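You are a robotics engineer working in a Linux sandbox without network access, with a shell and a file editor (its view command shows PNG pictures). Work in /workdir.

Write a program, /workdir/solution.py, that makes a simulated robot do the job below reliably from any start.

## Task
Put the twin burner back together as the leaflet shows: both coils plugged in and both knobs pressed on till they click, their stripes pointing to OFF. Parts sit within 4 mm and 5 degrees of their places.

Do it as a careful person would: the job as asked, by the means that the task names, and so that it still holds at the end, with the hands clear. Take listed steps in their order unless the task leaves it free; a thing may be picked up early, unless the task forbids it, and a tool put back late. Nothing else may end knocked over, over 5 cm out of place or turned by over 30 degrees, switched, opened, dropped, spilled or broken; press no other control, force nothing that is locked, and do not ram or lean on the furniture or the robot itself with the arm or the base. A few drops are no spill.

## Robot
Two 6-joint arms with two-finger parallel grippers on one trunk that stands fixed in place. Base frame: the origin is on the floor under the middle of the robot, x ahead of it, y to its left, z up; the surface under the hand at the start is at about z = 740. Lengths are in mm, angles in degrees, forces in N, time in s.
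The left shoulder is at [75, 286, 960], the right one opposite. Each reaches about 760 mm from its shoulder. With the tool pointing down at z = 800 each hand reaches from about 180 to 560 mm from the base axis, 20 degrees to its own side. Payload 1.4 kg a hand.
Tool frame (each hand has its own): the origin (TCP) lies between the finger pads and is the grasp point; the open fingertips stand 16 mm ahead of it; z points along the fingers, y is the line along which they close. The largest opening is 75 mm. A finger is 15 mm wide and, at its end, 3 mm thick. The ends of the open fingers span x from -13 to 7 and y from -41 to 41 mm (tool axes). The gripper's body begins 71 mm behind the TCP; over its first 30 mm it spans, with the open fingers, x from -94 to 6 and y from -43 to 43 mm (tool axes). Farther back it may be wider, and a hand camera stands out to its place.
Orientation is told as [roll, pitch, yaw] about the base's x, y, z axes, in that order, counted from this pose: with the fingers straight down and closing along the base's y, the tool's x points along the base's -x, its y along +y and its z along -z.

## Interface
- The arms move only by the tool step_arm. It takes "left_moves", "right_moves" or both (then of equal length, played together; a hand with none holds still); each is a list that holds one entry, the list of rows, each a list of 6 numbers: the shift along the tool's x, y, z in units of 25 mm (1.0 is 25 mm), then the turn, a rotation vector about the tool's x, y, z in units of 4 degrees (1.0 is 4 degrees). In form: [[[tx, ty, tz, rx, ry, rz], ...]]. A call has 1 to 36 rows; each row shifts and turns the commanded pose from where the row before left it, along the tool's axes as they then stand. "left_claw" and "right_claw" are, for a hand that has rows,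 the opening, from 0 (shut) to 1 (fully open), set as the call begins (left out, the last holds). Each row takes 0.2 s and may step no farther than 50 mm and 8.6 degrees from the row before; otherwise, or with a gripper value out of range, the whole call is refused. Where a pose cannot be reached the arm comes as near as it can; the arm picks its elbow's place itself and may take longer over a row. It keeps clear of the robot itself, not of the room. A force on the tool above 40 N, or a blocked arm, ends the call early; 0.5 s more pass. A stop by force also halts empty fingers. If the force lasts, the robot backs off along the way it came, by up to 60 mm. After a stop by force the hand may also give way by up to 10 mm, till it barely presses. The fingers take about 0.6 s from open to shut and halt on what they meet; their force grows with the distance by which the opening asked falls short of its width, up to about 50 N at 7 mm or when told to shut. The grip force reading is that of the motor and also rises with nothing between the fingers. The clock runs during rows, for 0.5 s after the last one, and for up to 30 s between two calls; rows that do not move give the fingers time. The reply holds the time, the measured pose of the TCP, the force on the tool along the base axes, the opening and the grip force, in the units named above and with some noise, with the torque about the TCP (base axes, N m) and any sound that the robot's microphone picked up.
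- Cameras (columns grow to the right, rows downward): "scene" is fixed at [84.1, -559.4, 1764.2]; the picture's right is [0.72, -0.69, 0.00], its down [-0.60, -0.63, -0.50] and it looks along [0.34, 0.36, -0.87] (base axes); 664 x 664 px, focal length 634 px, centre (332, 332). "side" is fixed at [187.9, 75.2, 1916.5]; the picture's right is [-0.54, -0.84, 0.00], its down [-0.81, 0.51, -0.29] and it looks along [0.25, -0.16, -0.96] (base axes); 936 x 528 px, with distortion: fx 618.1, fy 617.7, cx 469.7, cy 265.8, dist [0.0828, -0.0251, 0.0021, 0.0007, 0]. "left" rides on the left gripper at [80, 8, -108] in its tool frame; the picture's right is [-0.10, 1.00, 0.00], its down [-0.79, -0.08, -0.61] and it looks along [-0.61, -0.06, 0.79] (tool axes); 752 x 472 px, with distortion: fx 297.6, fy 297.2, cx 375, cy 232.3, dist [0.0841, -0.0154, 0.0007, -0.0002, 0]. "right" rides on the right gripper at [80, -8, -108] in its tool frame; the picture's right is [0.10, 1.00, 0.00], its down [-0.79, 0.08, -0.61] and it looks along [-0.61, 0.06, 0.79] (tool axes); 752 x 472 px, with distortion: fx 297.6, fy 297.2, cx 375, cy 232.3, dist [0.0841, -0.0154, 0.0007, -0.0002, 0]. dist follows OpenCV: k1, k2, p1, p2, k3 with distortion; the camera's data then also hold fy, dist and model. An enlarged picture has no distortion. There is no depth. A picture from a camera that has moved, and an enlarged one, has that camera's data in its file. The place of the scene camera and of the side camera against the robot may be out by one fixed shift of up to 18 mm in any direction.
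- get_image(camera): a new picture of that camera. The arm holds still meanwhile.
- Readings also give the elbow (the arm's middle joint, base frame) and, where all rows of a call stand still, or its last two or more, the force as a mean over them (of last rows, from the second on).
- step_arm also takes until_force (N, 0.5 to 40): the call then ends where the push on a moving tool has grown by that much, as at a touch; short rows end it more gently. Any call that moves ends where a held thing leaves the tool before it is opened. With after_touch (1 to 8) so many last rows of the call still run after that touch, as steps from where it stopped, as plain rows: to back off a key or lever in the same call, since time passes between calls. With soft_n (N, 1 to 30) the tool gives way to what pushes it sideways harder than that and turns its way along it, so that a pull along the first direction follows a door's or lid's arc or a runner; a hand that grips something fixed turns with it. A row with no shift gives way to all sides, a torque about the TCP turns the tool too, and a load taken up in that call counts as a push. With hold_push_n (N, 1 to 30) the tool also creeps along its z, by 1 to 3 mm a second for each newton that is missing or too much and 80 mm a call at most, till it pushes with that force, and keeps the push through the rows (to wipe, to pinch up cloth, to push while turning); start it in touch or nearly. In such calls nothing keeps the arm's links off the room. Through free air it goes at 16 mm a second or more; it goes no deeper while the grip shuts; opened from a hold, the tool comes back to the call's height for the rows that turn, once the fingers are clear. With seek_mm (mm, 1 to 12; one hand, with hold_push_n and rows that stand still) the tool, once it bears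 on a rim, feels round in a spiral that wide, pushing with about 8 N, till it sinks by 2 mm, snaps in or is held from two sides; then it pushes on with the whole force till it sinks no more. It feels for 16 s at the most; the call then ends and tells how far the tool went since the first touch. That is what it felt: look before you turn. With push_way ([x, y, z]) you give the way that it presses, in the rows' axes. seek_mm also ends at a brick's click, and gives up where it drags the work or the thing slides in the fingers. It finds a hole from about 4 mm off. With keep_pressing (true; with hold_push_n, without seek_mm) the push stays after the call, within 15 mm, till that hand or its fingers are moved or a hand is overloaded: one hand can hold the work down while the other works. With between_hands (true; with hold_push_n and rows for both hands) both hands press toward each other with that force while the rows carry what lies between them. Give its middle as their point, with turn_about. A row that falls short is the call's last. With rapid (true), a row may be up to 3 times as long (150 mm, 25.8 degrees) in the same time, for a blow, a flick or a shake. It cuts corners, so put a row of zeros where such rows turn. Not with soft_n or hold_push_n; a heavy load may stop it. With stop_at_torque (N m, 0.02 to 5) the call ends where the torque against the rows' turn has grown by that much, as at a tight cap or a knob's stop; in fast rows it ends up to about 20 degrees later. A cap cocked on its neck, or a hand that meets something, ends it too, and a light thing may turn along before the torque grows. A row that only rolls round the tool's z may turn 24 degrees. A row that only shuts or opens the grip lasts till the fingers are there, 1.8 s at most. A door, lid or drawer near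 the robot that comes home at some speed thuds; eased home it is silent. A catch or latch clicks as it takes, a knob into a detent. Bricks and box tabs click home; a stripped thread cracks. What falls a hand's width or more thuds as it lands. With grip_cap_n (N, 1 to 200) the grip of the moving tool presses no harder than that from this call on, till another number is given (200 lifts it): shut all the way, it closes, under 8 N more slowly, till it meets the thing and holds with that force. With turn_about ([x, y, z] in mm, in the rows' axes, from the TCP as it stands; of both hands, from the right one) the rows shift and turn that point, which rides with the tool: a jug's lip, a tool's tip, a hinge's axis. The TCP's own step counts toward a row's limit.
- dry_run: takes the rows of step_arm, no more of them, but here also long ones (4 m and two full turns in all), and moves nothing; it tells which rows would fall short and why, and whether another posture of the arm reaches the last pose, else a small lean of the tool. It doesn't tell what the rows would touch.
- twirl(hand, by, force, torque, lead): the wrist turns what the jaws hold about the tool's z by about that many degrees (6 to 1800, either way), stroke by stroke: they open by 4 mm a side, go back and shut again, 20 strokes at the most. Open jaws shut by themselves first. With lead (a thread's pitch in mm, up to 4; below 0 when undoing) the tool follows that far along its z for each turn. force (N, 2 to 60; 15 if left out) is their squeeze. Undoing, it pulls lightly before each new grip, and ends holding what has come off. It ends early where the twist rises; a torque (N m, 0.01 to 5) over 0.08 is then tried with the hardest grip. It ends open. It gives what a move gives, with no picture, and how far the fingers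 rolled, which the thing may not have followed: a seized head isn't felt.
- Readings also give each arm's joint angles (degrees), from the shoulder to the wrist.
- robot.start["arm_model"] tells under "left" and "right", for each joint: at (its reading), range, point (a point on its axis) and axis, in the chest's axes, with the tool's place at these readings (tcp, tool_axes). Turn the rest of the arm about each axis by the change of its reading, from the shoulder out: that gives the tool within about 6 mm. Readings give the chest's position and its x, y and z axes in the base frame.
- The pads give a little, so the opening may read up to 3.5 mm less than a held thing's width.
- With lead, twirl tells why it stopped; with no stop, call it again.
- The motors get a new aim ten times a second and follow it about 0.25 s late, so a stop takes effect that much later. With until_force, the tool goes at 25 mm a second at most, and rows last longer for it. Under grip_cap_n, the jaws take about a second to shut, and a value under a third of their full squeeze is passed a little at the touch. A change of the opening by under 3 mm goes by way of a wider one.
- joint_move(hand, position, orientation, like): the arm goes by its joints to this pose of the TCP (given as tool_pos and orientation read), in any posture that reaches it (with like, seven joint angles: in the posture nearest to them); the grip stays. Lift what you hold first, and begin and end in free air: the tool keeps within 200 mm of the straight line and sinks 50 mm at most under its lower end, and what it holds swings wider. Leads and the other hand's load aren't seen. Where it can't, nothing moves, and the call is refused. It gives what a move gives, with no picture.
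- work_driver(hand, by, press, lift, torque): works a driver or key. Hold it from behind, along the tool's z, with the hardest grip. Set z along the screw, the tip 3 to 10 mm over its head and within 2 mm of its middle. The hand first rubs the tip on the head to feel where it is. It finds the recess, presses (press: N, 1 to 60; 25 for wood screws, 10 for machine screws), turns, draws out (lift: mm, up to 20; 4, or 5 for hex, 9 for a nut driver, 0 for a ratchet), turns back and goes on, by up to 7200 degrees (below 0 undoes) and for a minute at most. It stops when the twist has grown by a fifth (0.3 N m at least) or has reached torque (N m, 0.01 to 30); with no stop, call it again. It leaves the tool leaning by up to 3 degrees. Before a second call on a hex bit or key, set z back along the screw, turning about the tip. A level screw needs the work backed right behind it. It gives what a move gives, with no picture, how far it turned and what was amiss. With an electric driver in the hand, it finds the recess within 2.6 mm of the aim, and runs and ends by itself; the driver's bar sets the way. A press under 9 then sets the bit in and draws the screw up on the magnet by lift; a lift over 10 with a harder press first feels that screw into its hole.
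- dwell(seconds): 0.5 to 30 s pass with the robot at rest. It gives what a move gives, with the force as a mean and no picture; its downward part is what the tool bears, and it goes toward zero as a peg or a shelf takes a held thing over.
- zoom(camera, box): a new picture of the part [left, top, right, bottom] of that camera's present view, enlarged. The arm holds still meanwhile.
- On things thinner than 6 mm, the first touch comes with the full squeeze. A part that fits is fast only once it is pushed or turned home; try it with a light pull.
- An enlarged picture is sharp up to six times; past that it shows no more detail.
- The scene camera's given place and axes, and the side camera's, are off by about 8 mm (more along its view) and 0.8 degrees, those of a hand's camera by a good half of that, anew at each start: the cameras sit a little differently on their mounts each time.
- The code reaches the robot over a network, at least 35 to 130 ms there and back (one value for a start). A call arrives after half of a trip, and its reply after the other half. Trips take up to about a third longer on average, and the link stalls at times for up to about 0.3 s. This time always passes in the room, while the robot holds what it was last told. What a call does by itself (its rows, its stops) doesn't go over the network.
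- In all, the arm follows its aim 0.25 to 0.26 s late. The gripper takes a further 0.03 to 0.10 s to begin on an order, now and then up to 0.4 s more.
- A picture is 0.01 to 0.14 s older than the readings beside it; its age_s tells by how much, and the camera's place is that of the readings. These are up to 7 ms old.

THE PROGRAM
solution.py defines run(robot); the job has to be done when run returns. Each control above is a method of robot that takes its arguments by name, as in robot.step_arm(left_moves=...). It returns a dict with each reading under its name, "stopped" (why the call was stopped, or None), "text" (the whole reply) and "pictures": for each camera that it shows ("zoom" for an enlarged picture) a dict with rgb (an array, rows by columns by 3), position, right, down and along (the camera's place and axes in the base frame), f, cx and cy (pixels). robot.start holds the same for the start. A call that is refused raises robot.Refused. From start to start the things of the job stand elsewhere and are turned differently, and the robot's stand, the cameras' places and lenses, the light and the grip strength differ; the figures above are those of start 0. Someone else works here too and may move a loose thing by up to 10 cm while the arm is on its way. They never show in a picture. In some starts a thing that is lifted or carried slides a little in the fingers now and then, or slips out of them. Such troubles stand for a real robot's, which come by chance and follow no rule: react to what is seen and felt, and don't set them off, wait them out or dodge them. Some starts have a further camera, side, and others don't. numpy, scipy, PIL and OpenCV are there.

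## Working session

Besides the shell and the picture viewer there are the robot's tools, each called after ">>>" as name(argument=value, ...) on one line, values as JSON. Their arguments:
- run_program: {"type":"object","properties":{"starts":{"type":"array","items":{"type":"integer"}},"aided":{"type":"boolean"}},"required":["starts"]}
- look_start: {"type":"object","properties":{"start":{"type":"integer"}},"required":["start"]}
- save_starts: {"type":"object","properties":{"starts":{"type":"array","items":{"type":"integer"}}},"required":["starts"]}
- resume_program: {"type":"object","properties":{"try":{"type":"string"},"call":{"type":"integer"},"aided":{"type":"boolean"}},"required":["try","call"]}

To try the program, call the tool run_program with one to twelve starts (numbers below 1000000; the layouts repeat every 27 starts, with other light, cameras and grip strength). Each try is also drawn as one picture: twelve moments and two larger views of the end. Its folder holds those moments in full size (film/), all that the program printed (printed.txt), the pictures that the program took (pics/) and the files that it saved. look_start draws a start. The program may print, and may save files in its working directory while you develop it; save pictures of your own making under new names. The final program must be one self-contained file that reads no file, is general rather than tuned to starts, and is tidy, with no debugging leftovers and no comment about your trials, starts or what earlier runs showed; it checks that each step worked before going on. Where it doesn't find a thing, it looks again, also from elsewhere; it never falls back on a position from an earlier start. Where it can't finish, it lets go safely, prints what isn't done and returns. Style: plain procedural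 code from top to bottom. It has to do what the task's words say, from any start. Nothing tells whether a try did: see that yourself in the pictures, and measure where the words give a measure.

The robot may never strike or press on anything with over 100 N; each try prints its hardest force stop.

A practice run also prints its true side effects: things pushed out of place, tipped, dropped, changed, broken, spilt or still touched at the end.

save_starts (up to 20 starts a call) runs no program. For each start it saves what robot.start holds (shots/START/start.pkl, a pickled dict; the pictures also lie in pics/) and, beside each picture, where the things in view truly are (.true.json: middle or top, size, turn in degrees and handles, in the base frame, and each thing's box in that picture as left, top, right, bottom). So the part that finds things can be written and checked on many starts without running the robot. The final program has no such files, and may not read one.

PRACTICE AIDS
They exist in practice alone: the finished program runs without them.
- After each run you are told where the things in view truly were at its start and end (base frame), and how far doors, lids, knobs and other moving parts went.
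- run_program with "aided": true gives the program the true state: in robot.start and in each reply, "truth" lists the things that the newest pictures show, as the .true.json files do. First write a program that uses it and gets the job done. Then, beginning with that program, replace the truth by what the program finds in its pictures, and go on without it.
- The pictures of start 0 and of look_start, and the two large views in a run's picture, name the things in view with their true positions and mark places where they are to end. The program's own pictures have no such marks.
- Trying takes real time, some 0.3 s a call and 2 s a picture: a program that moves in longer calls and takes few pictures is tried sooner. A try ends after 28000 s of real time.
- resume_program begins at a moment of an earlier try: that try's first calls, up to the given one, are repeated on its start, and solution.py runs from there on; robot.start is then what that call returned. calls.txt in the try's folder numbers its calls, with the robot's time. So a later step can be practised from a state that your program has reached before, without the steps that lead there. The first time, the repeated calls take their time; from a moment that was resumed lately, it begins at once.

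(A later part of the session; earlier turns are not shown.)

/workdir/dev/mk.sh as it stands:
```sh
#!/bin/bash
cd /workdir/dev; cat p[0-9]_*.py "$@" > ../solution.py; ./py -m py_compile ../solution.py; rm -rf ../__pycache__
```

View /workdir/runs/028_start35212/film.png

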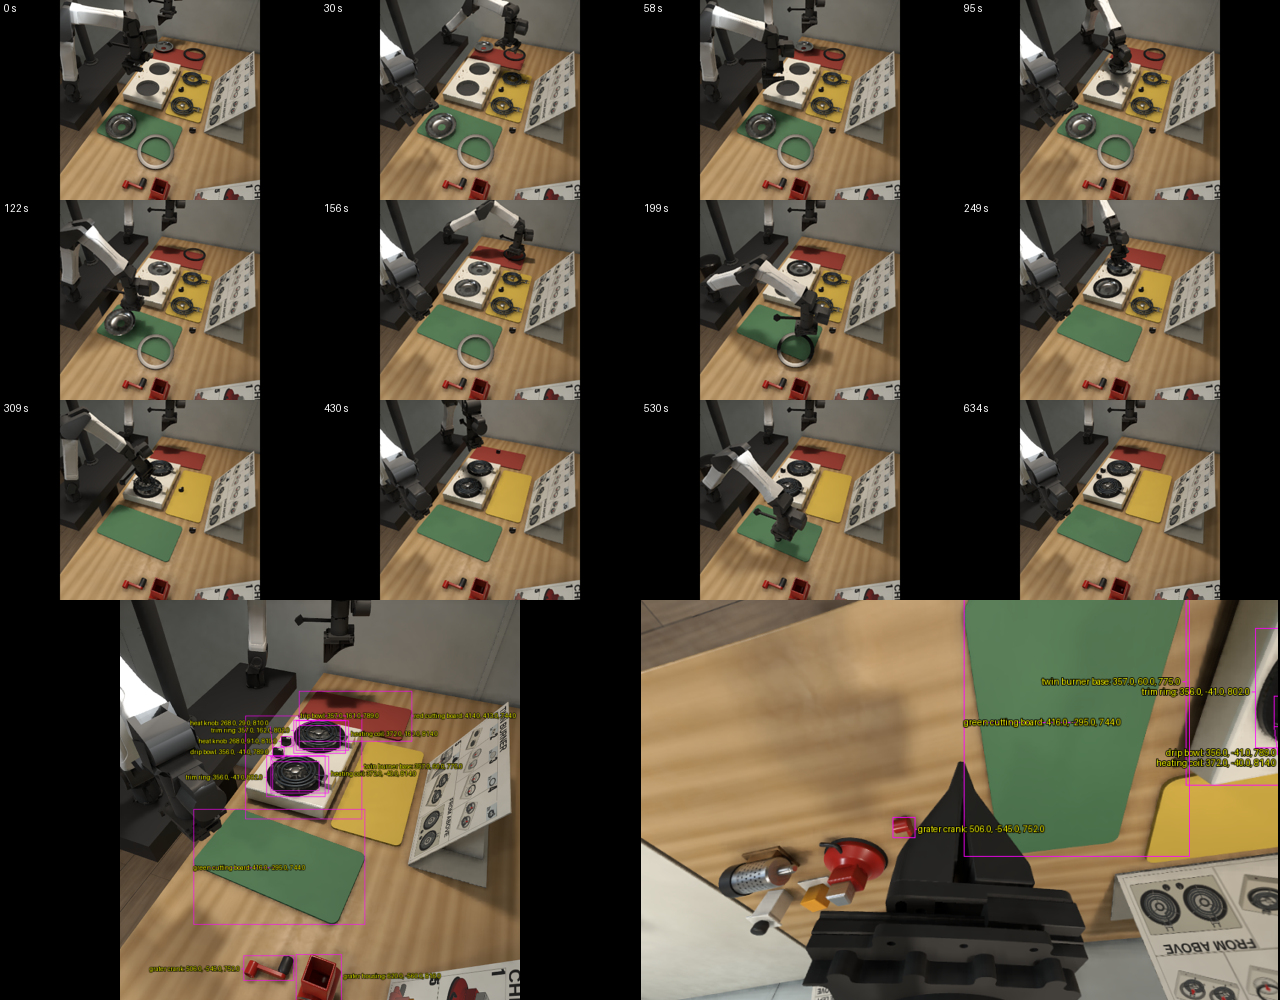

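```bash
cd /workdir && cut -d' ' -f4- runs/028_*/calls.txt | sort | uniq -c; ls runs/028_start35212/pics | head -8; ls runs/028_start35212/pics | wc -l; cat runs/028_start35212/pics/$(ls runs/028_start35212/pics | grep json | sed -n 12p); echo; sed -n 225,300p solution.py; sed -n 366,376p solution.py; cat dev/mont.py | head -30
```

```text
    724 get_image
      4 joint_move
   3142 step_arm
    876 zoom
000_left.json
000_left.png
000_right.json
000_right.png
000_scene.json
000_scene.png
000_side.json
000_side.png
306
{"position": [217.9, -46.9, 1086.5], "right": [-0.5091, 0.8607, -0.0069], "down": [0.5855, 0.3522, 0.7301], "along": [0.6308, 0.3677, -0.6832], "f": 297.6, "cx": 375.0, "cy": 232.3, "fy": 297.2, "dist": [0.0841, -0.0154, 0.0007, -0.0002, 0], "model": "radial", "age_s": 0.021}


def take_readings(arm, reply):
    """Joint angles that agree with both the joints' readings and the finer reading of the tool's pose."""
    hand = arm['hand']
    q = np.radians(reply[hand + '_joint angles'])[JOINTS]
    T, axes, points = chain(arm, q)
    J = jacobian(axes, points, T[:3, 3])
    arm['q'] = q + np.linalg.solve(J.T @ J + 700 * np.eye(6), J.T @ gap(T, read_pose(reply, hand)))
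    arm['width'], arm['reply'] = reply[hand + '_width'], reply
    arm['snapped'] |= 'snap' in str(reply.get('heard'))


def rows_between(A, B):
    size = gap(A, B)
    count = int(max(np.linalg.norm(size[:3]) / 48, np.linalg.norm(size[3:]) / 8.3)) + 1
    poses = [between(A, B, k / count) for k in range(count + 1)]
    steps = [inverse(a) @ b for a, b in zip(poses, poses[1:])]
    return [np.r_[T[:3, 3] / 25, np.degrees(turn_vector(T[:3, :3])) / 4].tolist() for T in steps]


def send(arm, rows, opening=None, **options):
    if opening is not None:
        options[arm['hand'] + '_claw'] = float(np.clip(opening / 75, 0, 1))
    reply = arm['robot'].step_arm(**{arm['hand'] + '_moves': [rows]}, **options)
    for each in (arm, arm['other']):
        take_readings(each, reply)
        if 'commanded pose is now the measured' in reply['text']:
            each['aim'], each['aim_known'] = each['q'], False
    if 'out of reach' in reply['text']:
        arm['aim'], arm['aim_known'], reply['stopped'] = arm['q'], False, 'out of reach'
    return reply


def aim_at(arm, aim, **options):
    rows, arm['aim'] = rows_between(chain(arm, arm['aim'])[0], chain(arm, aim)[0]), aim
    return send(arm, rows + [[0.0] * 6] * 2, **options)


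def relax(arm):
    """Takes away whatever push the arm exerts."""
    return aim_at(arm, arm['q'] + leads(arm, arm['q']).mean(0))


def checked(reply):
    if reply['stopped']:
        raise Failure('a move was cut short: %s' % reply['stopped'])
    return reply


def reset_aim(arm):
    """In free air: makes the present pose the commanded one."""
    hand, reply = arm['hand'], arm['reply']
    arm['aim'], arm['aim_known'], arm['learnt'] = arm['q'], True, np.zeros((2, 6))
    take_readings(arm, arm['robot'].joint_move(hand=hand, position=reply[hand + '_tool_pos'], orientation=reply[hand + '_orientation'],
                                               like=reply[hand + '_joint angles']))


def play(arm, path, still=2, opening=None, free=True, **options):
    """Runs through a list of joint readings, aiming ahead of each joint by what friction holds it back."""
    before = at = arm['q']
    rows, way = [], np.zeros(6, int)
    for q in path:
        moves = np.abs(q - at) > np.radians(0.08)
        way = np.where(moves, q > at, way)
        aim = np.where(moves, q + leads(arm, q)[way, range(6)], arm['aim'])
        aim = np.clip(aim, arm['range'][:, 0] + 0.005, arm['range'][:, 1] - 0.005)
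        rows += rows_between(chain(arm, arm['aim'])[0], chain(arm, aim)[0])
        arm['aim'], at = aim, np.where(moves, q, at)
    rows += [[0.0] * 6] * still
    for k in range(0, len(rows), 36):
        reply = send(arm, rows[k:k + 36], opening if k == 0 else None, **options)
        if reply['stopped']:
            return reply
    if np.linalg.norm(gap(tool_pose(arm), tool_pose(arm, at))[:3]) > 30:
        return dict(relax(arm), stopped='the hand was held back')
        if best is None:
            break
        checked(play(arm, [arm['q'] + best], free=free))


def set_opening(arm, opening, rows=4, **options):
    return send(arm, [[0.0] * 6] * rows, opening, **options)


# ---------------------------------------------------------------- pictures

import sys, cv2, numpy as np
def mont(files, out, cols=2, w=None):
    ims=[cv2.imread(f) if isinstance(f,str) else f for f in files]
    w=w or max(i.shape[1] for i in ims)
    ims=[cv2.resize(i,(w,int(i.shape[0]*w/i.shape[1])),interpolation=cv2.INTER_AREA) for i in ims]
    h=max(i.shape[0] for i in ims)
    ims=[np.pad(i,((0,h-i.shape[0]),(0,0),(0,0))) for i in ims]
    while len(ims)%cols: ims.append(ims[0]*0)
    cv2.imwrite(out,np.vstack([np.hstack(ims[i:i+cols]) for i in range(0,len(ims),cols)]))
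if __name__=='__main__':
    mont(sys.argv[3:],'/tmp/m.png',int(sys.argv[1]),int(sys.argv[2]) or None)
```

```bash
cd /workdir && for d in runs/028_*; do echo "== $d"; awk '{c=($4=="step_arm")?"s":($4=="get_image")?"I":($4=="zoom")?"Z":"?"; printf "%s",c} END{print ""}' $d/calls.txt; done
```

```text
== runs/028_start27027
sssIsIsIsIsIsIssIsIsIsIsIsIssIZssZsZsZssZsssIsIsssssIZssIZssZsZsZssZsssIsIsssssIZssIZssZsZssZssZssIsIsIssssIZssIZssZsZsZssZsssIsIsIssssssssIZssIssssssssIZssIZssZsZssssZssZssIsIsssIZsIZssssssIZsssIZssssssssIZssIZZssZsZssssZssZssIsIssIZsIZsIZsssssssssssssIZssIZssIssZsZssZssZssssssssssZssZsZssssZssZssIsIZssIZsIZsssssssssIZssIZssIssZsZssZssZssssssssssZssZsZsssssZssZssIssIZssssIZsssssssssIZss
== runs/028_start29755
sssIsIsIsIsIsIssIsIsIsIsIsIsIssIZssZsZssZssZsssIsIsssssssIZssIZssZsZsssZssZsssIsIssssssIZssIZssZsZssZssZssIsIsIsssssIZssIZssZsZssssZssZsssIsIsIssssIZssIsssssssIZssIZsIssZsZssssZssZsssssssssZssZsZsZssZssIsIsIZsssIZsssIZsssssssssIZssIZZssZsZssssZssZssIsIsIZsIZsssIZssssssssssIZssIZZssIssZsZssZssZsssssssssZssZsZsssssZssZssIsssIZsssIZsssssssssIZssIZZsssZsZssssZssZssIsIZsssIZsssIZsssIZssssssssIZss
== runs/028_start32484
sssIsIsIsIsIsIssIsIsIsIsIsIssIZssZsZsZssZsssIsIssssssIZssIZssZsZssZssZsssIsIsssssIZssIZssZsZssZssZssIsIsIssssIZssIZssZsZsssZssZssIsIsIssssssssIZssIZssZsZssZssZssIsIssIZsssIZsssIZsIZssssssssssIZssIZssZsZssZssZssIsIsIZssIZssssIZssssssssIZssIZssZsZsssssZssZssIssIZssIZssIZsssssssssIZssIZssIssZsZsssZssZssssssssssZssZsZsssssZssZssIssssIZssssssIZssssssssssIZss
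== runs/028_start35212
sssIsIsIsIsIsIsIssIsIsIsIsIsIssIZssZsZssZssZsssIsIsssssIZssIZssZsZsZssZsssIsIsssssssIZssIZssZsZsZssZssIsIsIsssssIZssIZssZsZssZssZsssIsIsIsssIZssIZssZsZssssZssZssIsIsIZsssssIZssIZssIZsssssssssIZssIZZssZsZsssZssZssIsIsIZssIZsssIZsssssssssIZssIZsIssZsZsssZssZssssssssssZssZsZssssZssZssIsssssssssssIsZssZsZsssssZssZssIsIZsssIZssssssssIZssIZsIssZsZsssZssZsssssssssZssZsZsssssZssZssIssIZssssssIZsssssssssIZsIZsssssssssIZssIZsssssssssIZsssIZssIZssssssssIZss
== runs/028_start37940
sssIsIsIsIsIsIssIsIsIsIsIsIssIZssZsZssZssZsssIsIssssssIZssIZssZsZssZssZsssIsIssssssIZssIZssZsZssZssZssIsIsIssssIZssIZssZsZssZssZsssIsIsIssssssssIZssIZssZsZssZssZssIsIsIZsssIZsssIZsssssssssIZssIZZssZsZssssZssZssIsIssssIZssIZssIZssIZssssssssssIZssIZsIssZsZssZssZsssssssssZssZsZsssssZssZssIssIZssssssIZsssssIZsssssIZssssssssIZssIZssIssZsZsssZssZssssssssssZssZsZsssssZssZssIssIZssssssIZssIZsssssIZssssssssIZss
== runs/028_start40668
sssIsIsIsIsIsIssIsIsIsIsIsIssIZssZsZsZssZsssIsIsssssssIZssIZssZsZsZssZsssIsIssssssIZssIZssZsZssZssZsssIsIsIssssssssIZssIZssZsZssZssZssIsIsIsssIZssIZssZsZssZssZssIsIssssIZsIZsIZssssssssssIZssIZssZsZssZssZssIsIsIZsssIZssIZsssssssssIZssIZsssZsZsssZssZssIsIZsIZssIZssssssssIZssIZssIssZsZssZssZsssssssssZssZsZssssZssZssIsIZssIZssssssssssIZss
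== runs/028_start43396
sssIsIsIsIsIsIssIsIsIsIsIsIssIZssZsZssZssZsssIsIsssssssIZssIZssZsZsZssZsssIsIsssssssIZssIZssZsZsZssZsssIsIsIssssssssIZssIZssZsZsssZssZsssIsIsIssssIZssIZssZsZsssZssZssIsIssIZssIZsssssIZsssssssssIZssIZZssZsZsZssZssIsIsssIZsssIZsIZsssssssssIZssIZsssZsZsssssZssZssIssIZsIZsssssssssIZssIZssIssZsZsssZssZsssssssssZssZsZsssssZssZssIsIZssIZssssssIZsssssIZsssssIZsssssssssIZss
== runs/028_start46124
sssIsIsIsIsIsIssIsIsIsIsIsIssIZssZsZssZssZsssIsIsssssssIZssIZssZsZssZssZsssIsIssssssIZssIZssZsZsZssZsssIsIsIssssssssIZssIsssssssssIZssIZssZsZssZssZsssIsIsIssssssssIZssIZssZsZssssZssZssIsIssssIZsssIZssssssIZsssssssssIZssIZssZsZssZssZsss?sZssZsZssZssZssIsIsIZssssIZssssssIZsssssIZsssssssssIZs?sIZssIssZsZsssZssZssssssssssZssZsZsssssZssZssIssIZssssssIZssssssssIZssIZssIssZsZsssZssZsssssssssZssZsZsssssZssZssIsssIZsssssIZsssssIZsssssssssIZss
== runs/028_start48852
sssIsIsIsIsIsIssIsIsIsIsIsIssIZssZsZssZssZsssIsIssssssIZssIZssZsZsssZssZsssIsIssssssIZssIZssZsZssZssZssIsIsIsssssIZssIZssZsZsZssZssIsIsIsssIZssIZZssZsZsssZssZssIsIsIZsIZsIZsssssssssIZssIZZssZsZssZssZssIsIssssIZsssIZsIZsIZssssssssssIZssIZsIssZsZsssZssZssssssssssZssZsZssssZssZssIsssIZsssssIZsssssssssIZssIZsIssZsZsssZssZsssssssssssZssZsZsssssZssZssIsIZssssssIZsssssIZsssssssssIZss
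== runs/028_start51582
sssIsIsIsIsIsIssIsIsIsIsIsIssIZssZsZssZssZsssIsIssssssIZssIZssZsZsZssZsssIsIssssssIZssIZssZsZssZssZssIsIsIssssIZssIZssZsZssZssZssIsIsIsssssIZssIZssZsZsssZssZssIsIsIZssIZssssIZsIZssssssssssssIZsIZssssIZssssIZsssssssssIZssIZZssZsZssZssZssIsIssssIZssIZssIZsssssssssIZssIZsIssZsZssssZssZssssssssssZssZsZssssssZssZssIsIZssssIZsssIZssssssssIZssIZssIssZssssssZIZsIssZsZsssZssZsssssssssZssZsZssssZssZssIsIZssIZssssssssIZss
== runs/028_start54311
sssIsIsIsIsIsIssIsIsIsIsIsIssIZssZsZssssZsssss?sZssZsZsZssZsssIsIsssssssIZs?sIZssZsZsZssZsssIsIsssssIZssIZssZsZssZssZsssIsIsIssssIZssIZssZsZsssZssZssIsIsIsssssssIZssIZssZsZsssZssZssIsIsIZsIZssIZsssssssssIZssIZssZsZssssZssZssIsIssssIZssssIZsssssIZsssssssssIZssIZssIssZsZsssZssZsssssssssZssZsZssssssZssZssIsIZssIZsssssIZssssssssIZssIZssIssZsZsssZssZsssssssssZssZsZsssssZssZssIsIZssIZsssssssssIZss
== runs/028_start57039
sssIsIsIsIsIsIssIsIsIsIsIsIssIZssZsZsZssZsssIsIsssssssIZssIZssZsZssssssZIZssZsZssZssZsssIsIssssssIZssIZssZsZsZssZsssIsIsIsssIZssIsssssssIZssIZssZsZsssZssZssIsIsIssssIZssIssssssssIZssIZssZsZssZssZssIsIsssIZsssIZssIZssssIZssssssssssIZssIZZssZsZsssZssZssIsIsIZsIZssIZsssssssssssIZssIZssIssZsZssZssZsssssssssZssZsZssssZssZssIssssIZsIZssIZssIZsssIZsssssssssIZssIZssIssZsZsssZssZssssssssssZssZsZsssssZssZssIssIZsssssIZsssssssssIZss
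```

```bash
cd /workdir && cat > /tmp/seq.py <<'EOF'
import sys, os, re, json
def pics(run):
    calls=[l.split() for l in open(f'runs/{run}/calls.txt')]
    files=sorted(f for f in os.listdir(f'runs/{run}/pics') if f.endswith('.png') and not f.startswith('000'))
    shots=[c for c in calls if c[3] in('get_image','zoom')]
    return calls, files, shots
if __name__=='__main__':
    for run in sys.argv[1:]:
        calls,files,shots=pics(run)
        print(run,len(files),len(shots),files[:4],files[-2:])
        s=''.join({'step_arm':'s','get_image':'I','zoom':'Z'}.get(c[3],'J') for c in calls)
        for k in range(0,len(s),50): print('  %3d %s  t=%s'%(k+1,s[k:k+50],calls[k][1]))
EOF
python3 /tmp/seq.py 028_start46124 028_start54311 028_start57039 028_start51582 028_start35212
```

```text
028_start46124 136 136 ['005_left.png', '007_left.png', '010_left.png', '013_left.png'] ['481_right.png', '482_zoom.png']
    1 sssIsIsIsIsIsIssIsIsIsIsIsIssIZssZsZssZssZsssIsIss  t=1.6
   51 sssssIZssIZssZsZssZssZsssIsIssssssIZssIZssZsZsZssZ  t=91.8
  101 sssIsIsIssssssssIZssIsssssssssIZssIZssZsZssZssZsss  t=154.7
  151 IsIsIssssssssIZssIZssZsZssssZssZssIsIssssIZsssIZss  t=219.7
  201 ssssIZsssssssssIZssIZssZsZssZssZsssJsZssZsZssZssZs  t=281.9
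  251 sIsIsIZssssIZssssssIZsssssIZsssssssssIZsJsIZssIssZ  t=345.0
  301 sZsssZssZssssssssssZssZsZsssssZssZssIssIZssssssIZs  t=406.5
  351 sssssssIZssIZssIssZsZsssZssZsssssssssZssZsZsssssZs  t=471.4
  401 sZssIsssIZsssssIZsssssIZsssssssssIZss  t=554.2
028_start54311 130 130 ['005_left.png', '008_left.png', '011_left.png', '014_left.png'] ['437_right.png', '438_zoom.png']
    1 sssIsIsIsIsIsIssIsIsIsIsIsIssIZssZsZssssZsssssJsZs  t=3.0
   51 sZsZsZssZsssIsIsssssssIZsJsIZssZsZsZssZsssIsIsssss  t=95.6
  101 IZssIZssZsZssZssZsssIsIsIssssIZssIZssZsZsssZssZssI  t=160.4
  151 sIsIsssssssIZssIZssZsZsssZssZssIsIsIZsIZssIZssssss  t=224.6
  201 sssIZssIZssZsZssssZssZssIsIssssIZssssIZsssssIZssss  t=286.6
  251 sssssIZssIZssIssZsZsssZssZsssssssssZssZsZssssssZss  t=345.7
  301 ZssIsIZssIZsssssIZssssssssIZssIZssIssZsZsssZssZsss  t=425.6
  351 ssssssZssZsZsssssZssZssIsIZssIZsssssssssIZss  t=498.8
028_start57039 144 144 ['005_left.png', '008_left.png', '011_left.png', '014_left.png'] ['468_right.png', '469_zoom.png']
    1 sssIsIsIsIsIsIssIsIsIsIsIsIssIZssZsZsZssZsssIsIsss  t=3.0
   51 ssssIZssIZssZsZssssssZIZssZsZssZssZsssIsIssssssIZs  t=97.3
  101 sIZssZsZsZssZsssIsIsIsssIZssIsssssssIZssIZssZsZsss  t=163.4
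  151 ZssZssIsIsIssssIZssIssssssssIZssIZssZsZssZssZssIsI  t=229.0
  201 sssIZsssIZssIZssssIZssssssssssIZssIZZssZsZsssZssZs  t=295.5
  251 sIsIsIZsIZssIZsssssssssssIZssIZssIssZsZssZssZsssss  t=361.2
  301 ssssZssZsZssssZssZssIssssIZsIZssIZssIZsssIZsssssss  t=438.4
  351 ssIZssIZssIssZsZsssZssZssssssssssZssZsZsssssZssZss  t=494.9
  401 IssIZsssssIZsssssssssIZss  t=576.4
028_start51582 142 142 ['005_left.png', '007_left.png', '010_left.png', '013_left.png'] ['457_left.png', '458_zoom.png']
    1 sssIsIsIsIsIsIssIsIsIsIsIsIssIZssZsZssZssZsssIsIss  t=2.1
   51 ssssIZssIZssZsZsZssZsssIsIssssssIZssIZssZsZssZssZs  t=100.0
  101 sIsIsIssssIZssIZssZsZssZssZssIsIsIsssssIZssIZssZsZ  t=168.5
  151 sssZssZssIsIsIZssIZssssIZsIZssssssssssssIZsIZssssI  t=234.6
  201 ZssssIZsssssssssIZssIZZssZsZssZssZssIsIssssIZssIZs  t=287.7
  251 sIZsssssssssIZssIZsIssZsZssssZssZssssssssssZssZsZs  t=352.2
  301 sssssZssZssIsIZssssIZsssIZssssssssIZssIZssIssZssss  t=431.8
  351 ssZIZsIssZsZsssZssZsssssssssZssZsZssssZssZssIsIZss  t=508.9
  401 IZssssssssIZss  t=593.7
028_start35212 149 149 ['005_left.png', '007_left.png', '010_left.png', '013_left.png'] ['494_right.png', '495_zoom.png']
    1 sssIsIsIsIsIsIsIssIsIsIsIsIsIssIZssZsZssZssZsssIsI  t=1.6
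   51 sssssIZssIZssZsZsZssZsssIsIsssssssIZssIZssZsZsZssZ  t=96.7
  101 ssIsIsIsssssIZssIZssZsZssZssZsssIsIsIsssIZssIZssZs  t=163.3
  151 ZssssZssZssIsIsIZsssssIZssIZssIZsssssssssIZssIZZss  t=228.7
  201 ZsZsssZssZssIsIsIZssIZsssIZsssssssssIZssIZsIssZsZs  t=290.3
  251 ssZssZssssssssssZssZsZssssZssZssIsssssssssssIsZssZ  t=356.7
  301 sZsssssZssZssIsIZsssIZssssssssIZssIZsIssZsZsssZssZ  t=440.2
  351 sssssssssZssZsZsssssZssZssIssIZssssssIZsssssssssIZ  t=508.9
  401 sIZsssssssssIZssIZsssssssssIZsssIZssIZssssssssIZss  t=575.7
```

```bash
cd /workdir && cat > /tmp/inc.py <<'EOF'
import sys; sys.path.insert(0,'/tmp'); sys.path.insert(0,'/workdir/dev')
import cv2, numpy as np
from seq import pics
def strip(run,a,b,n=6):
    calls,files,shots=pics(run)
    sel=[(int(c[0]),c[1],f) for c,f in zip(shots,files) if a<=int(c[0])<=b][:n]
    ims=[]
    for k,t,f in sel:
        im=cv2.imread(f'runs/{run}/pics/{f}')
        s=min(310/im.shape[1],250/im.shape[0]); im=cv2.resize(im,None,fx=s,fy=s,interpolation=cv2.INTER_AREA)
        im=np.pad(im,((0,250-im.shape[0]),(0,314-im.shape[1]),(0,0)))
        cv2.putText(im,f'{run[9:]} c{k} {t}s',(3,14),0,0.5,(0,255,255),1,cv2.LINE_AA); ims.append(im)
    while len(ims)<n: ims.append(np.zeros((250,314,3),np.uint8))
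    return np.hstack(ims)
cv2.imwrite('/tmp/inc1.png',np.vstack([strip('028_start46124',224,250),strip('028_start54311',33,60),strip('028_start57039',62,85),strip('028_start51582',342,365)]))
cv2.imwrite('/tmp/inc2.png',np.vstack([strip('028_start51582',172,220),strip('028_start35212',276,305),strip('028_start35212',385,450),strip('028_start35212',414,450)]))
EOF
dev/py /tmp/inc.py || python3 /tmp/inc.py; ls -la /tmp/inc*.png
```

```text
-rw-r--r-- 1 agent agent 2027792 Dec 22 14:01 /tmp/inc1.png
-rw-r--r-- 1 agent agent 2036797 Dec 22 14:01 /tmp/inc2.png
```

View /tmp/inc1.png

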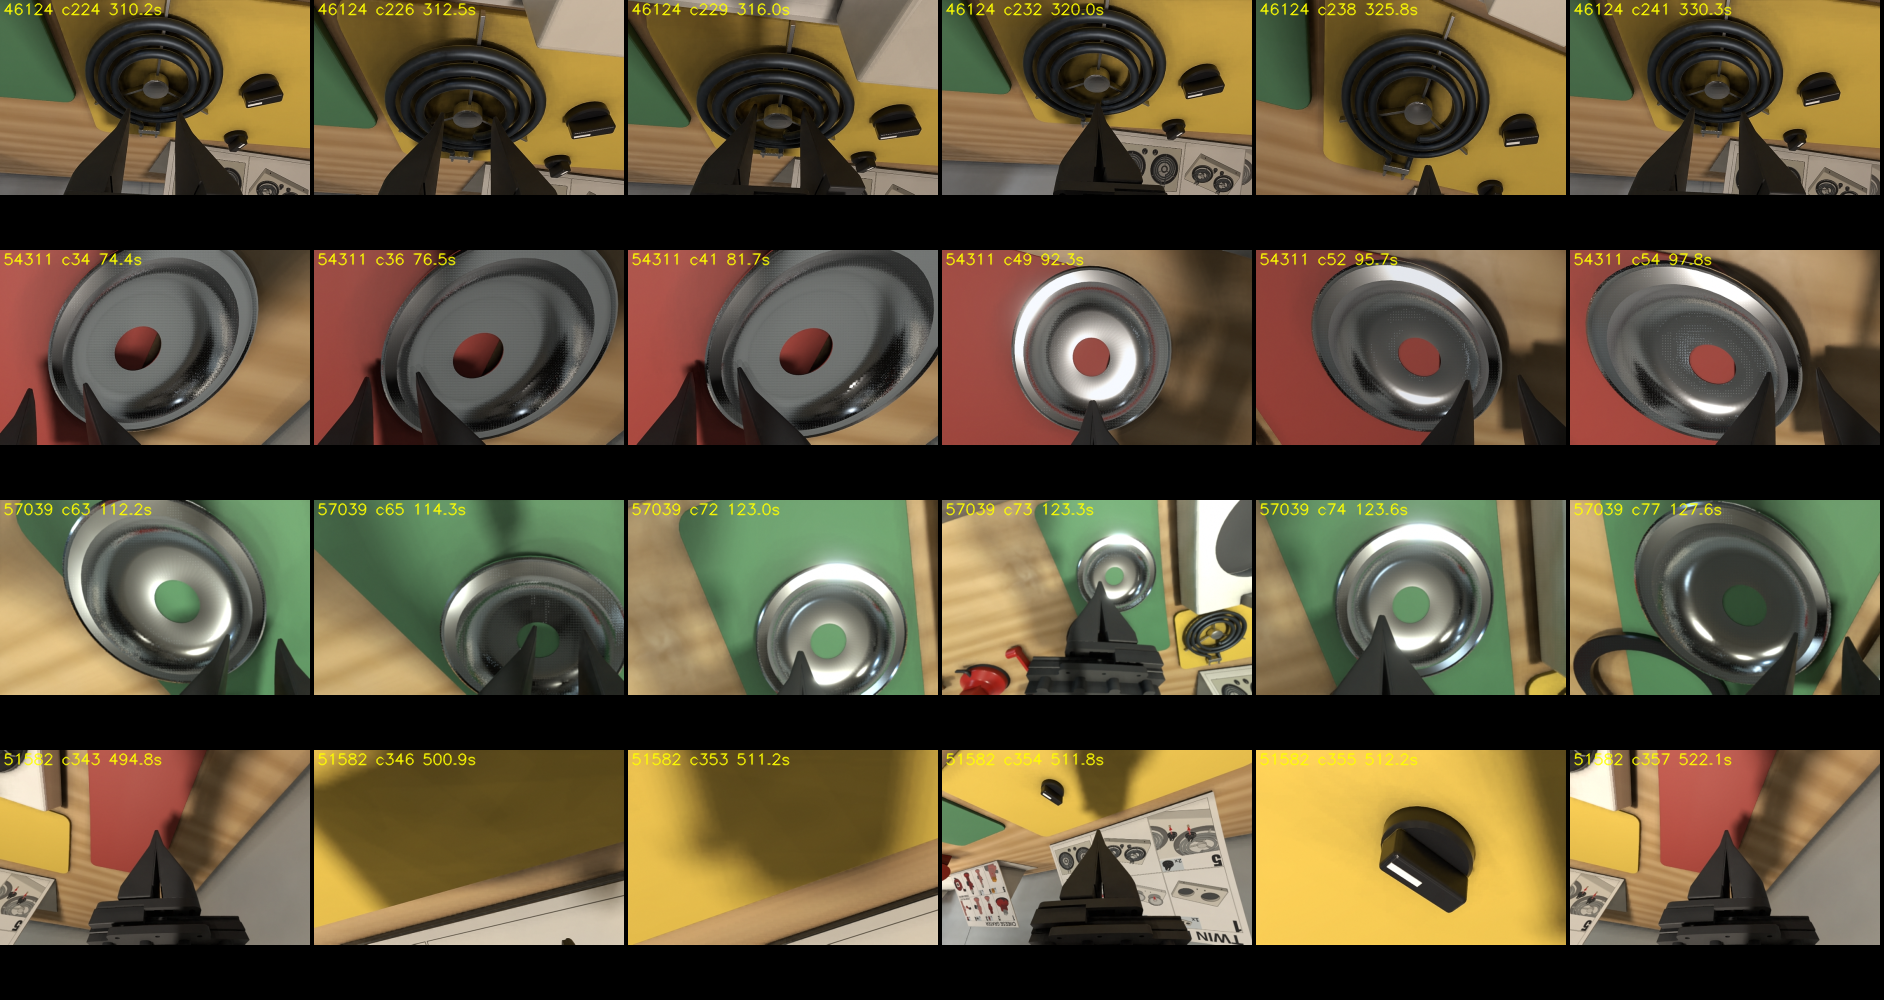

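View /tmp/inc2.png

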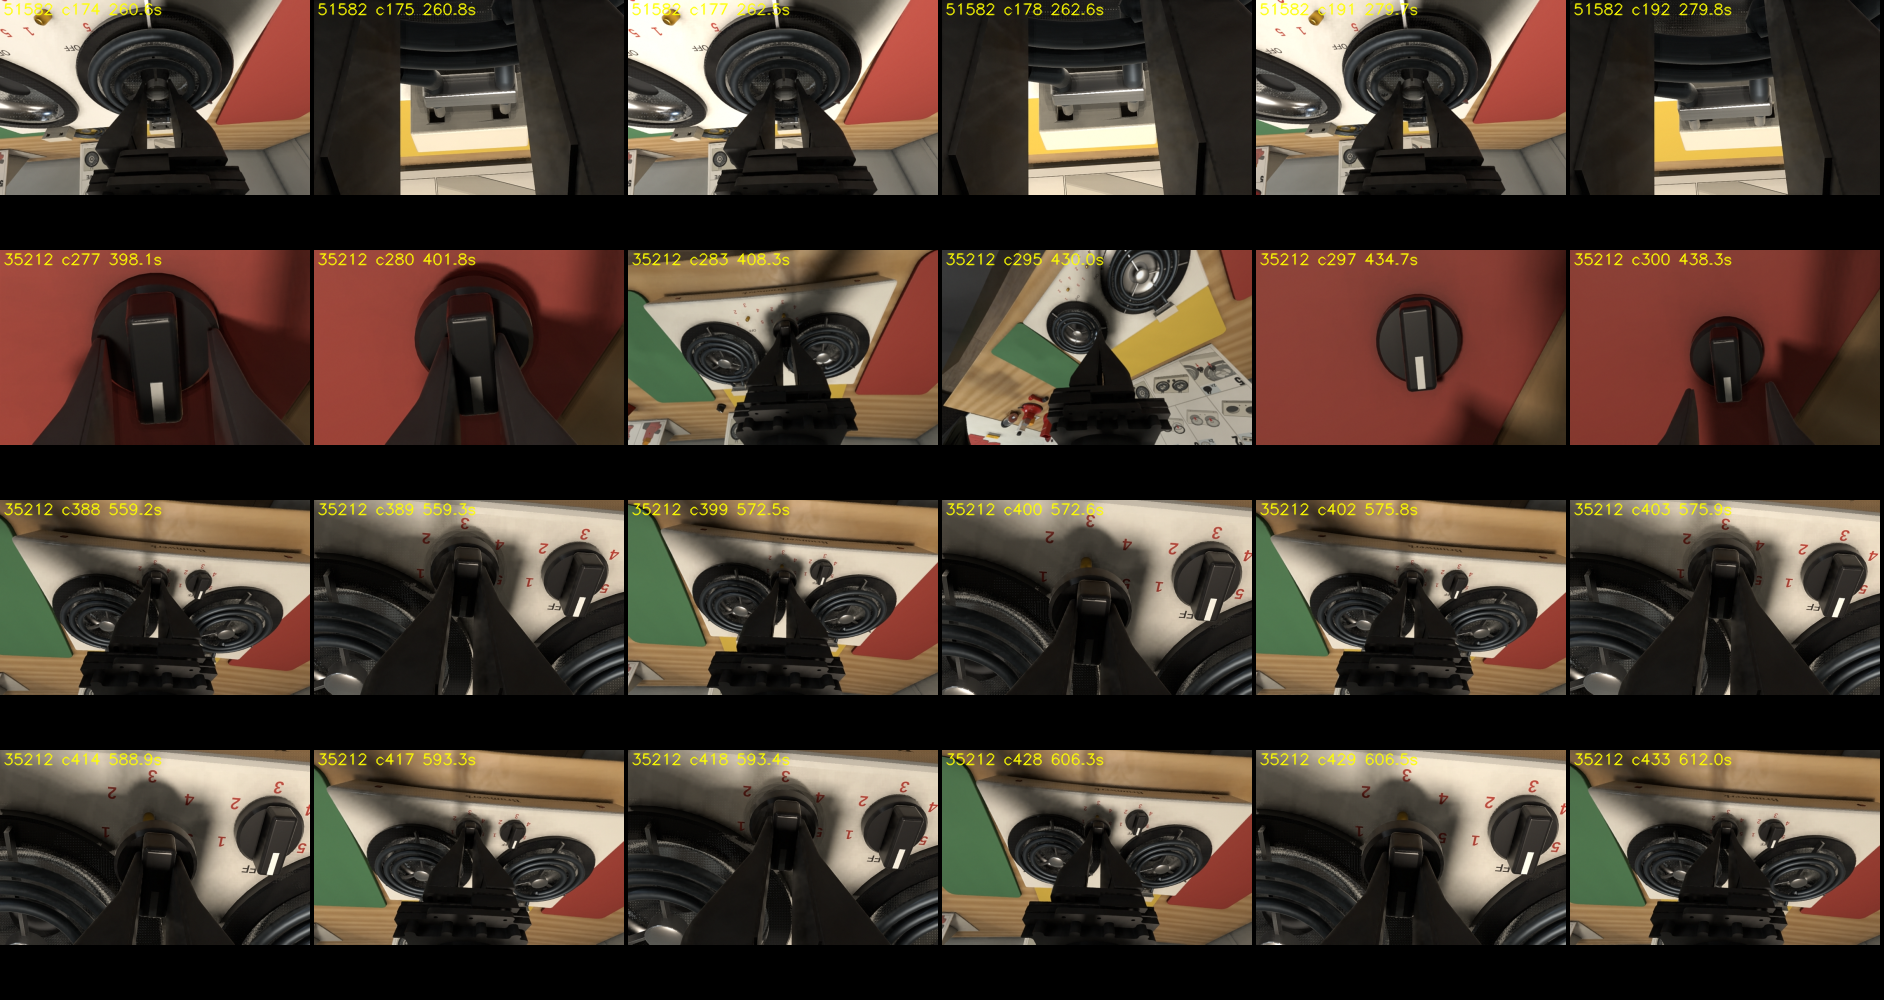

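>>> run_program(starts=[59768,62496,65224], aided=false)

```text
start 59768: the program ran to its end; ended at 576 s after 390 calls; force stops 0; side effects: none; picture: runs/029_start59768/film.png
truly, at the start (base frame, mm): twin burner base middle [357.0, -40.0, 775.0], turned -90.0 degrees; drip bowl middle [285.0, 379.0, 759.0], turned 3.0 degrees; trim ring middle [521.0, 396.0, 752.0], turned 36.0 degrees; drip bowl middle [288.0, -361.0, 759.0], turned 117.0 degrees; trim ring middle [597.0, -365.0, 752.0], turned -80.0 degrees; heating coil middle [596.0, 87.0, 755.0], turned -90.0 degrees; heat knob middle [542.0, -51.0, 759.0], turned 96.0 degrees; heating coil middle [596.0, -167.0, 755.0], turned -90.0 degrees; heat knob middle [659.0, -63.0, 759.0], turned 79.0 degrees; red cutting board middle [427.0, 300.0, 744.0], turned -88.0 degrees; green cutting board middle [431.0, -370.0, 744.0], turned -89.0 degrees; yellow cutting board middle [600.0, -40.0, 744.0], turned -90.0 degrees
truly, at the end (base frame, mm): twin burner base middle [357.0, -40.0, 775.0], turned -90.0 degrees; drip bowl middle [356.0, 61.0, 789.0], turned -23.0 degrees; trim ring middle [357.0, 62.0, 802.0], turned 22.0 degrees; drip bowl middle [356.0, -141.0, 789.0], turned 149.0 degrees; trim ring middle [357.0, -140.0, 802.0], turned -124.0 degrees; heating coil middle [372.0, 60.0, 814.0], turned -90.0 degrees; heat knob middle [268.0, -71.0, 810.0], turned -91.0 degrees; heating coil middle [372.0, -140.0, 814.0], turned -90.0 degrees; heat knob middle [268.0, -9.0, 810.0], turned -91.0 degrees; green cutting board middle [432.0, -370.0, 744.0], turned -89.0 degrees; red cutting board middle [427.0, 300.0, 744.0], turned -88.0 degrees; grater crank middle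 [506.0, -645.0, 752.0], turned 162.0 degrees; grater housing middle [620.0, -660.0, 816.0], turned -90.0 degrees
The burner is together.

start 62496: the program ran to its end; ended at 501 s after 355 calls; force stops 0; side effects: none; picture: runs/029_start62496/film.png
truly, at the start (base frame, mm): twin burner base middle [307.0, -90.0, 775.0], turned -90.0 degrees; drip bowl middle [271.0, 223.0, 759.0], turned -171.0 degrees; trim ring middle [519.0, 263.0, 752.0], turned -178.0 degrees; drip bowl middle [265.0, -528.0, 759.0], turned 25.0 degrees; trim ring middle [498.0, -480.0, 752.0], turned -3.0 degrees; heating coil middle [546.0, 37.0, 755.0], turned -90.0 degrees; heat knob middle [525.0, -90.0, 759.0], turned -125.0 degrees; heating coil middle [546.0, -217.0, 755.0], turned -90.0 degrees; heat knob middle [589.0, -109.0, 759.0], turned 110.0 degrees; green cutting board middle [363.0, -461.0, 744.0], turned -84.0 degrees; red cutting board middle [381.0, 256.0, 744.0], turned -87.0 degrees; yellow cutting board middle [550.0, -90.0, 744.0], turned -90.0 degrees
truly, at the end (base frame, mm): twin burner base middle [307.0, -90.0, 775.0], turned -90.0 degrees; drip bowl middle [307.0, 9.0, 789.0], turned -172.0 degrees; trim ring middle [307.0, 9.0, 802.0], turned 168.0 degrees; drip bowl middle [306.0, -191.0, 789.0], turned 38.0 degrees; trim ring middle [307.0, -191.0, 802.0], turned 10.0 degrees; heating coil middle [322.0, 10.0, 814.0], turned -90.0 degrees; heat knob middle [218.0, -121.0, 810.0], turned -89.0 degrees; heating coil middle [322.0, -190.0, 814.0], turned -90.0 degrees; heat knob middle [218.0, -59.0, 810.0], turned -91.0 degrees; green cutting board middle [364.0, -463.0, 744.0], turned -83.0 degrees; red cutting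 board middle [381.0, 256.0, 744.0], turned -87.0 degrees; grater crank middle [456.0, -695.0, 752.0], turned 162.0 degrees; grater housing middle [570.0, -710.0, 816.0], turned -90.0 degrees
The burner is together.

start 65224: the program ran to its end; ended at 532 s after 385 calls; force stops 0; side effects: none; picture: runs/029_start65224/film.png
truly, at the start (base frame, mm): twin burner base middle [357.0, -40.0, 775.0], turned -90.0 degrees; drip bowl middle [366.0, 384.0, 759.0], turned 178.0 degrees; trim ring middle [569.0, 315.0, 752.0], turned 83.0 degrees; drip bowl middle [318.0, -425.0, 759.0], turned 162.0 degrees; trim ring middle [566.0, -399.0, 752.0], turned -23.0 degrees; heating coil middle [596.0, 87.0, 755.0], turned -90.0 degrees; heat knob middle [586.0, -62.0, 759.0], turned 69.0 degrees; heating coil middle [596.0, -167.0, 755.0], turned -90.0 degrees; heat knob middle [409.0, 196.0, 759.0], turned -18.0 degrees; green cutting board middle [435.0, -374.0, 744.0], turned -88.0 degrees; red cutting board middle [430.0, 285.0, 744.0], turned -90.0 degrees; yellow cutting board middle [600.0, -40.0, 744.0], turned -90.0 degrees
truly, at the end (base frame, mm): twin burner base middle [357.0, -40.0, 775.0], turned -90.0 degrees; drip bowl middle [356.0, 60.0, 789.0], turned 149.0 degrees; trim ring middle [356.0, 60.0, 802.0], turned 22.0 degrees; drip bowl middle [356.0, -140.0, 789.0], turned -155.0 degrees; trim ring middle [357.0, -140.0, 802.0], turned -37.0 degrees; heating coil middle [372.0, 60.0, 814.0], turned -90.0 degrees; heat knob middle [268.0, -71.0, 810.0], turned -91.0 degrees; heating coil middle [372.0, -140.0, 814.0], turned -90.0 degrees; heat knob middle [268.0, -9.0, 810.0], turned -91.0 degrees; green cutting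 board middle [436.0, -374.0, 744.0], turned -88.0 degrees; red cutting board middle [430.0, 285.0, 744.0], turned -90.0 degrees; grater crank middle [506.0, -645.0, 752.0], turned 162.0 degrees; grater housing middle [620.0, -660.0, 816.0], turned -90.0 degrees
The burner is together.
```

```bash
cd /workdir && dev/py /tmp/seq.py 029_start59768 029_start62496 029_start65224; md5sum solution.py runs/029_*/solution.py runs/027_start20/solution.py; cat > /tmp/ends.py <<'EOF'
import glob, cv2, numpy as np
ims=[]
for d in sorted(glob.glob('/workdir/runs/02[89]_*')):
    im=cv2.imread(sorted(glob.glob(d+'/film/*.png'))[-1]); im=cv2.resize(im,(380,380),interpolation=cv2.INTER_AREA)
    cv2.putText(im,d.split('start')[-1],(3,14),0,0.5,(0,255,255),1,cv2.LINE_AA); ims.append(im)
cv2.imwrite('/tmp/ends.png',np.vstack([np.hstack(ims[i:i+5]) for i in range(0,15,5)]))
EOF
dev/py /tmp/ends.py; ls /workdir
```

```text
029_start59768 136 136 ['005_left.png', '008_left.png', '011_left.png', '014_left.png'] ['432_right.png', '433_zoom.png']
    1 sssIsIsIsIsIsIssIsIsIsIsIsIssIZssZsZsZssZsssIsIsss  t=2.7
   51 sssIZssIZssZsZsZssZsssIsIsssssssIZssIZssZsZssZssZs  t=95.6
  101 sIsIsIssssssssIZssIZssZsZssZssZssIsIsIssssssssIZss  t=160.2
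  151 IZssZsZssZssZssIsIsIZsIZsIZssssssssssIZssIZZssZsZs  t=227.3
  201 sZssZssIsIsIZssIZsIZsssssssssIZssIZssIssZssssssZIZ  t=290.7
  251 sIssZsZsssZssZssssssssssZssZsZssssZssZssIssIZsIZss  t=366.9
  301 ssssssIZssIZssIssZsZsssZssZsssssssssZssZsZsssssZss  t=440.4
  351 ZssIssIZsIZssssssIZsssIZssIZssssssssIZss  t=527.5
029_start62496 122 122 ['005_left.png', '008_left.png', '011_left.png', '014_left.png'] ['395_right.png', '396_zoom.png']
    1 sssIsIsIsIsIsIssIsIsIsIsIsIssIZssZsZssZssZsssIsIss  t=3.4
   51 ssssIZssIZssZsZssZssZsssIsIssssssIZssIZssZsZssZssZ  t=95.9
  101 sssIsIsIsssIZssIZssZsZssZssZssIsIsIssssIZssIZssZsZ  t=159.2
  151 sssZssZssIsIsssssIZsssIZssIZsssssssssIZssIZssZsZss  t=224.0
  201 sZssZssIsIsIZsIZssIZssssssssssIZssIZsssZsZssssZssZ  t=285.0
  251 ssIsIZssssssIZsssssIZsssssssssIZssIZssIssZsZsssZss  t=348.3
  301 ZssssssssssZssZsZsssssZssZssIsIZssssssIZsIZsssssss  t=421.1
  351 sIZss  t=495.5
029_start65224 133 133 ['005_left.png', '008_left.png', '011_left.png', '014_left.png'] ['427_left.png', '428_zoom.png']
    1 sssIsIsIsIsIsIssIsIsIsIsIsIssIZssZsZssZssZsssIsIss  t=3.1
   51 ssssIZssIZssZsZssZssZsssIsIsssssssIZssIZssZsZssZss  t=91.4
  101 ZssIsIsIsssssIZssIZssZsZsZssZssIsIsIsssssIZssIZssZ  t=152.3
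  151 sZsssZssZssIsIsIZsIZssssIZssssssssssIZssIZZssZsZss  t=220.1
  201 sZssZssIsIssIZsIZssssssIZsssssIZssssssssssIZssIZss  t=278.8
  251 IssZsZsssZssZsssssssssZssZsZsssssZssZssIssIZssssIZ  t=341.2
  301 sssssIZsssssssIZssIZZZZssIssIZssZsZsssssZssZssIsIZ  t=419.6
  351 ssssssIZsssssIZsssssIZsssssssssIZss  t=494.2
6ec8dfc438eb821baa08765fcd8788ab  solution.py
6ec8dfc438eb821baa08765fcd8788ab  runs/029_start59768/solution.py
6ec8dfc438eb821baa08765fcd8788ab  runs/029_start62496/solution.py
6ec8dfc438eb821baa08765fcd8788ab  runs/029_start65224/solution.py
6ec8dfc438eb821baa08765fcd8788ab  runs/027_start20/solution.py
dev
pics
runs
shots
solution.py
start0
```

View /tmp/ends.png

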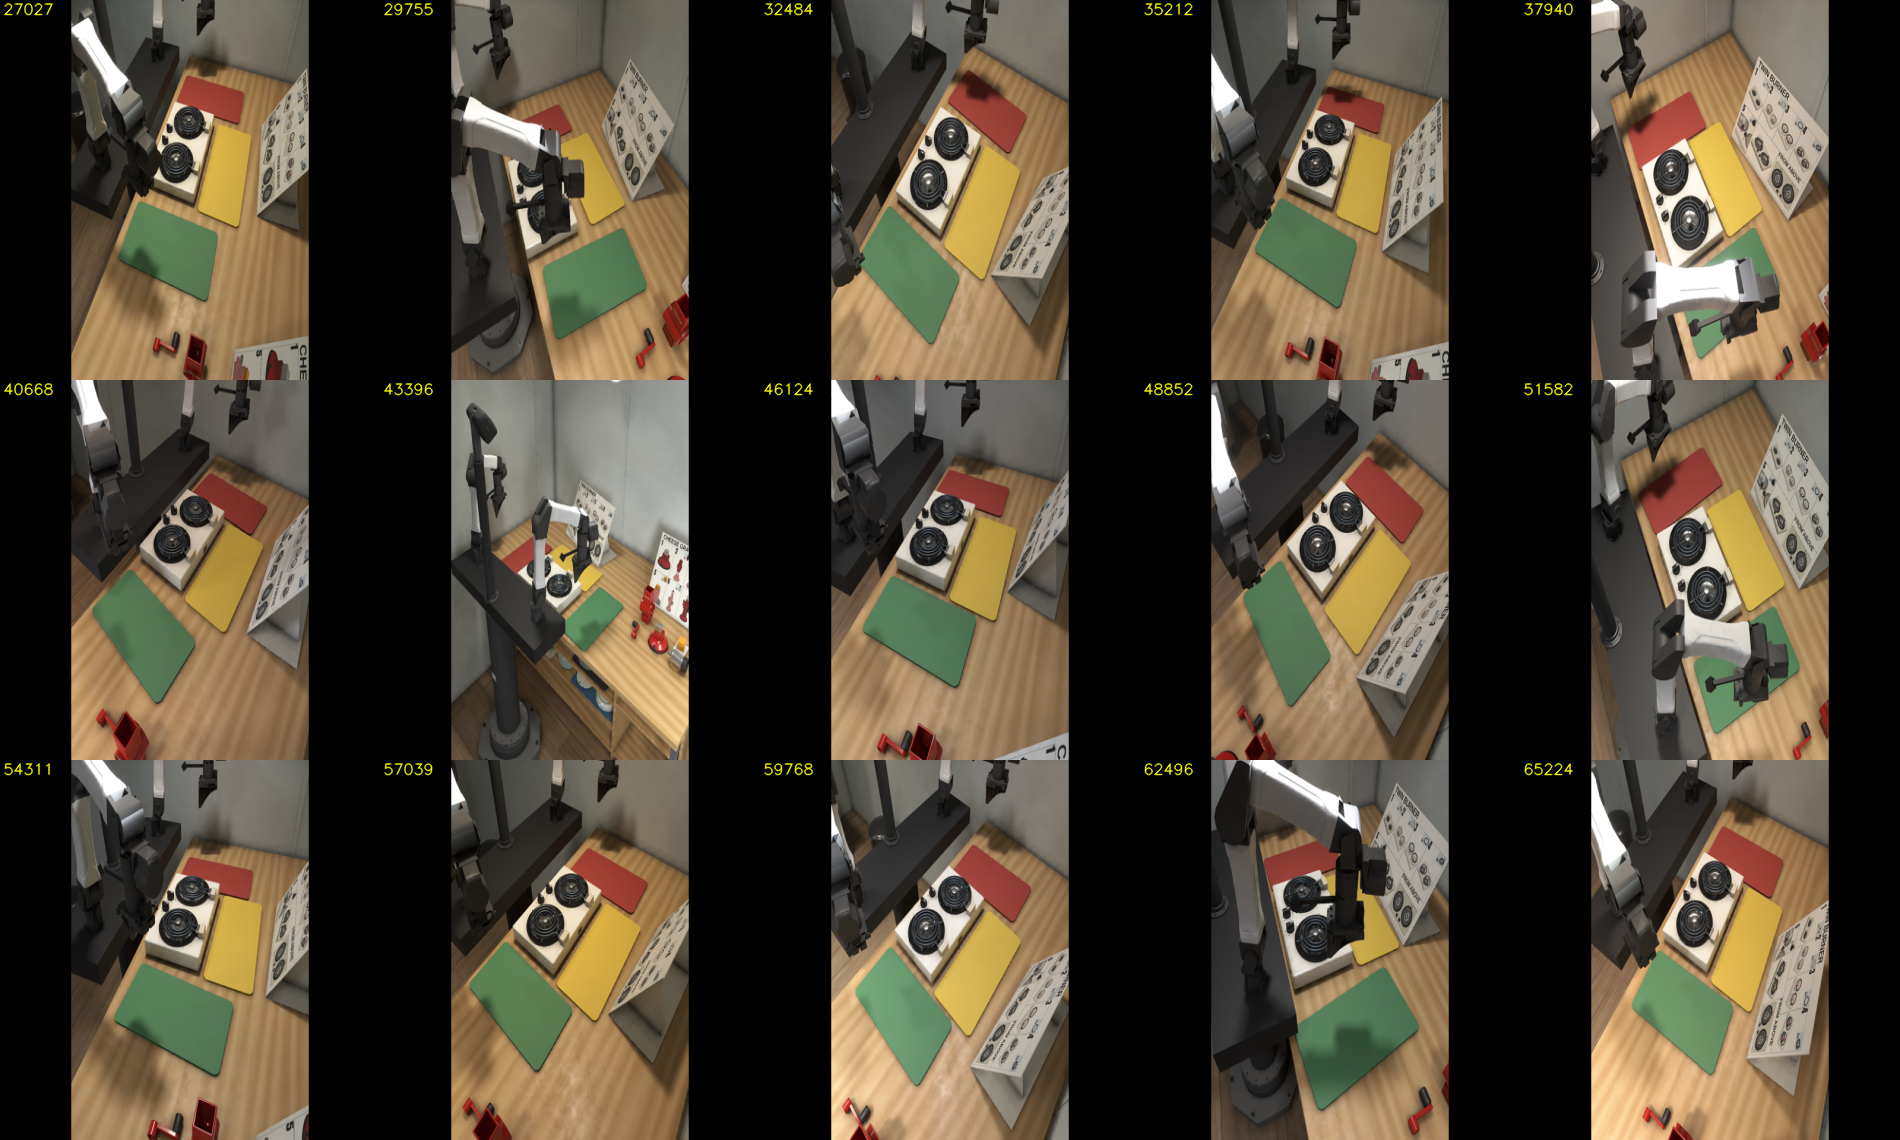

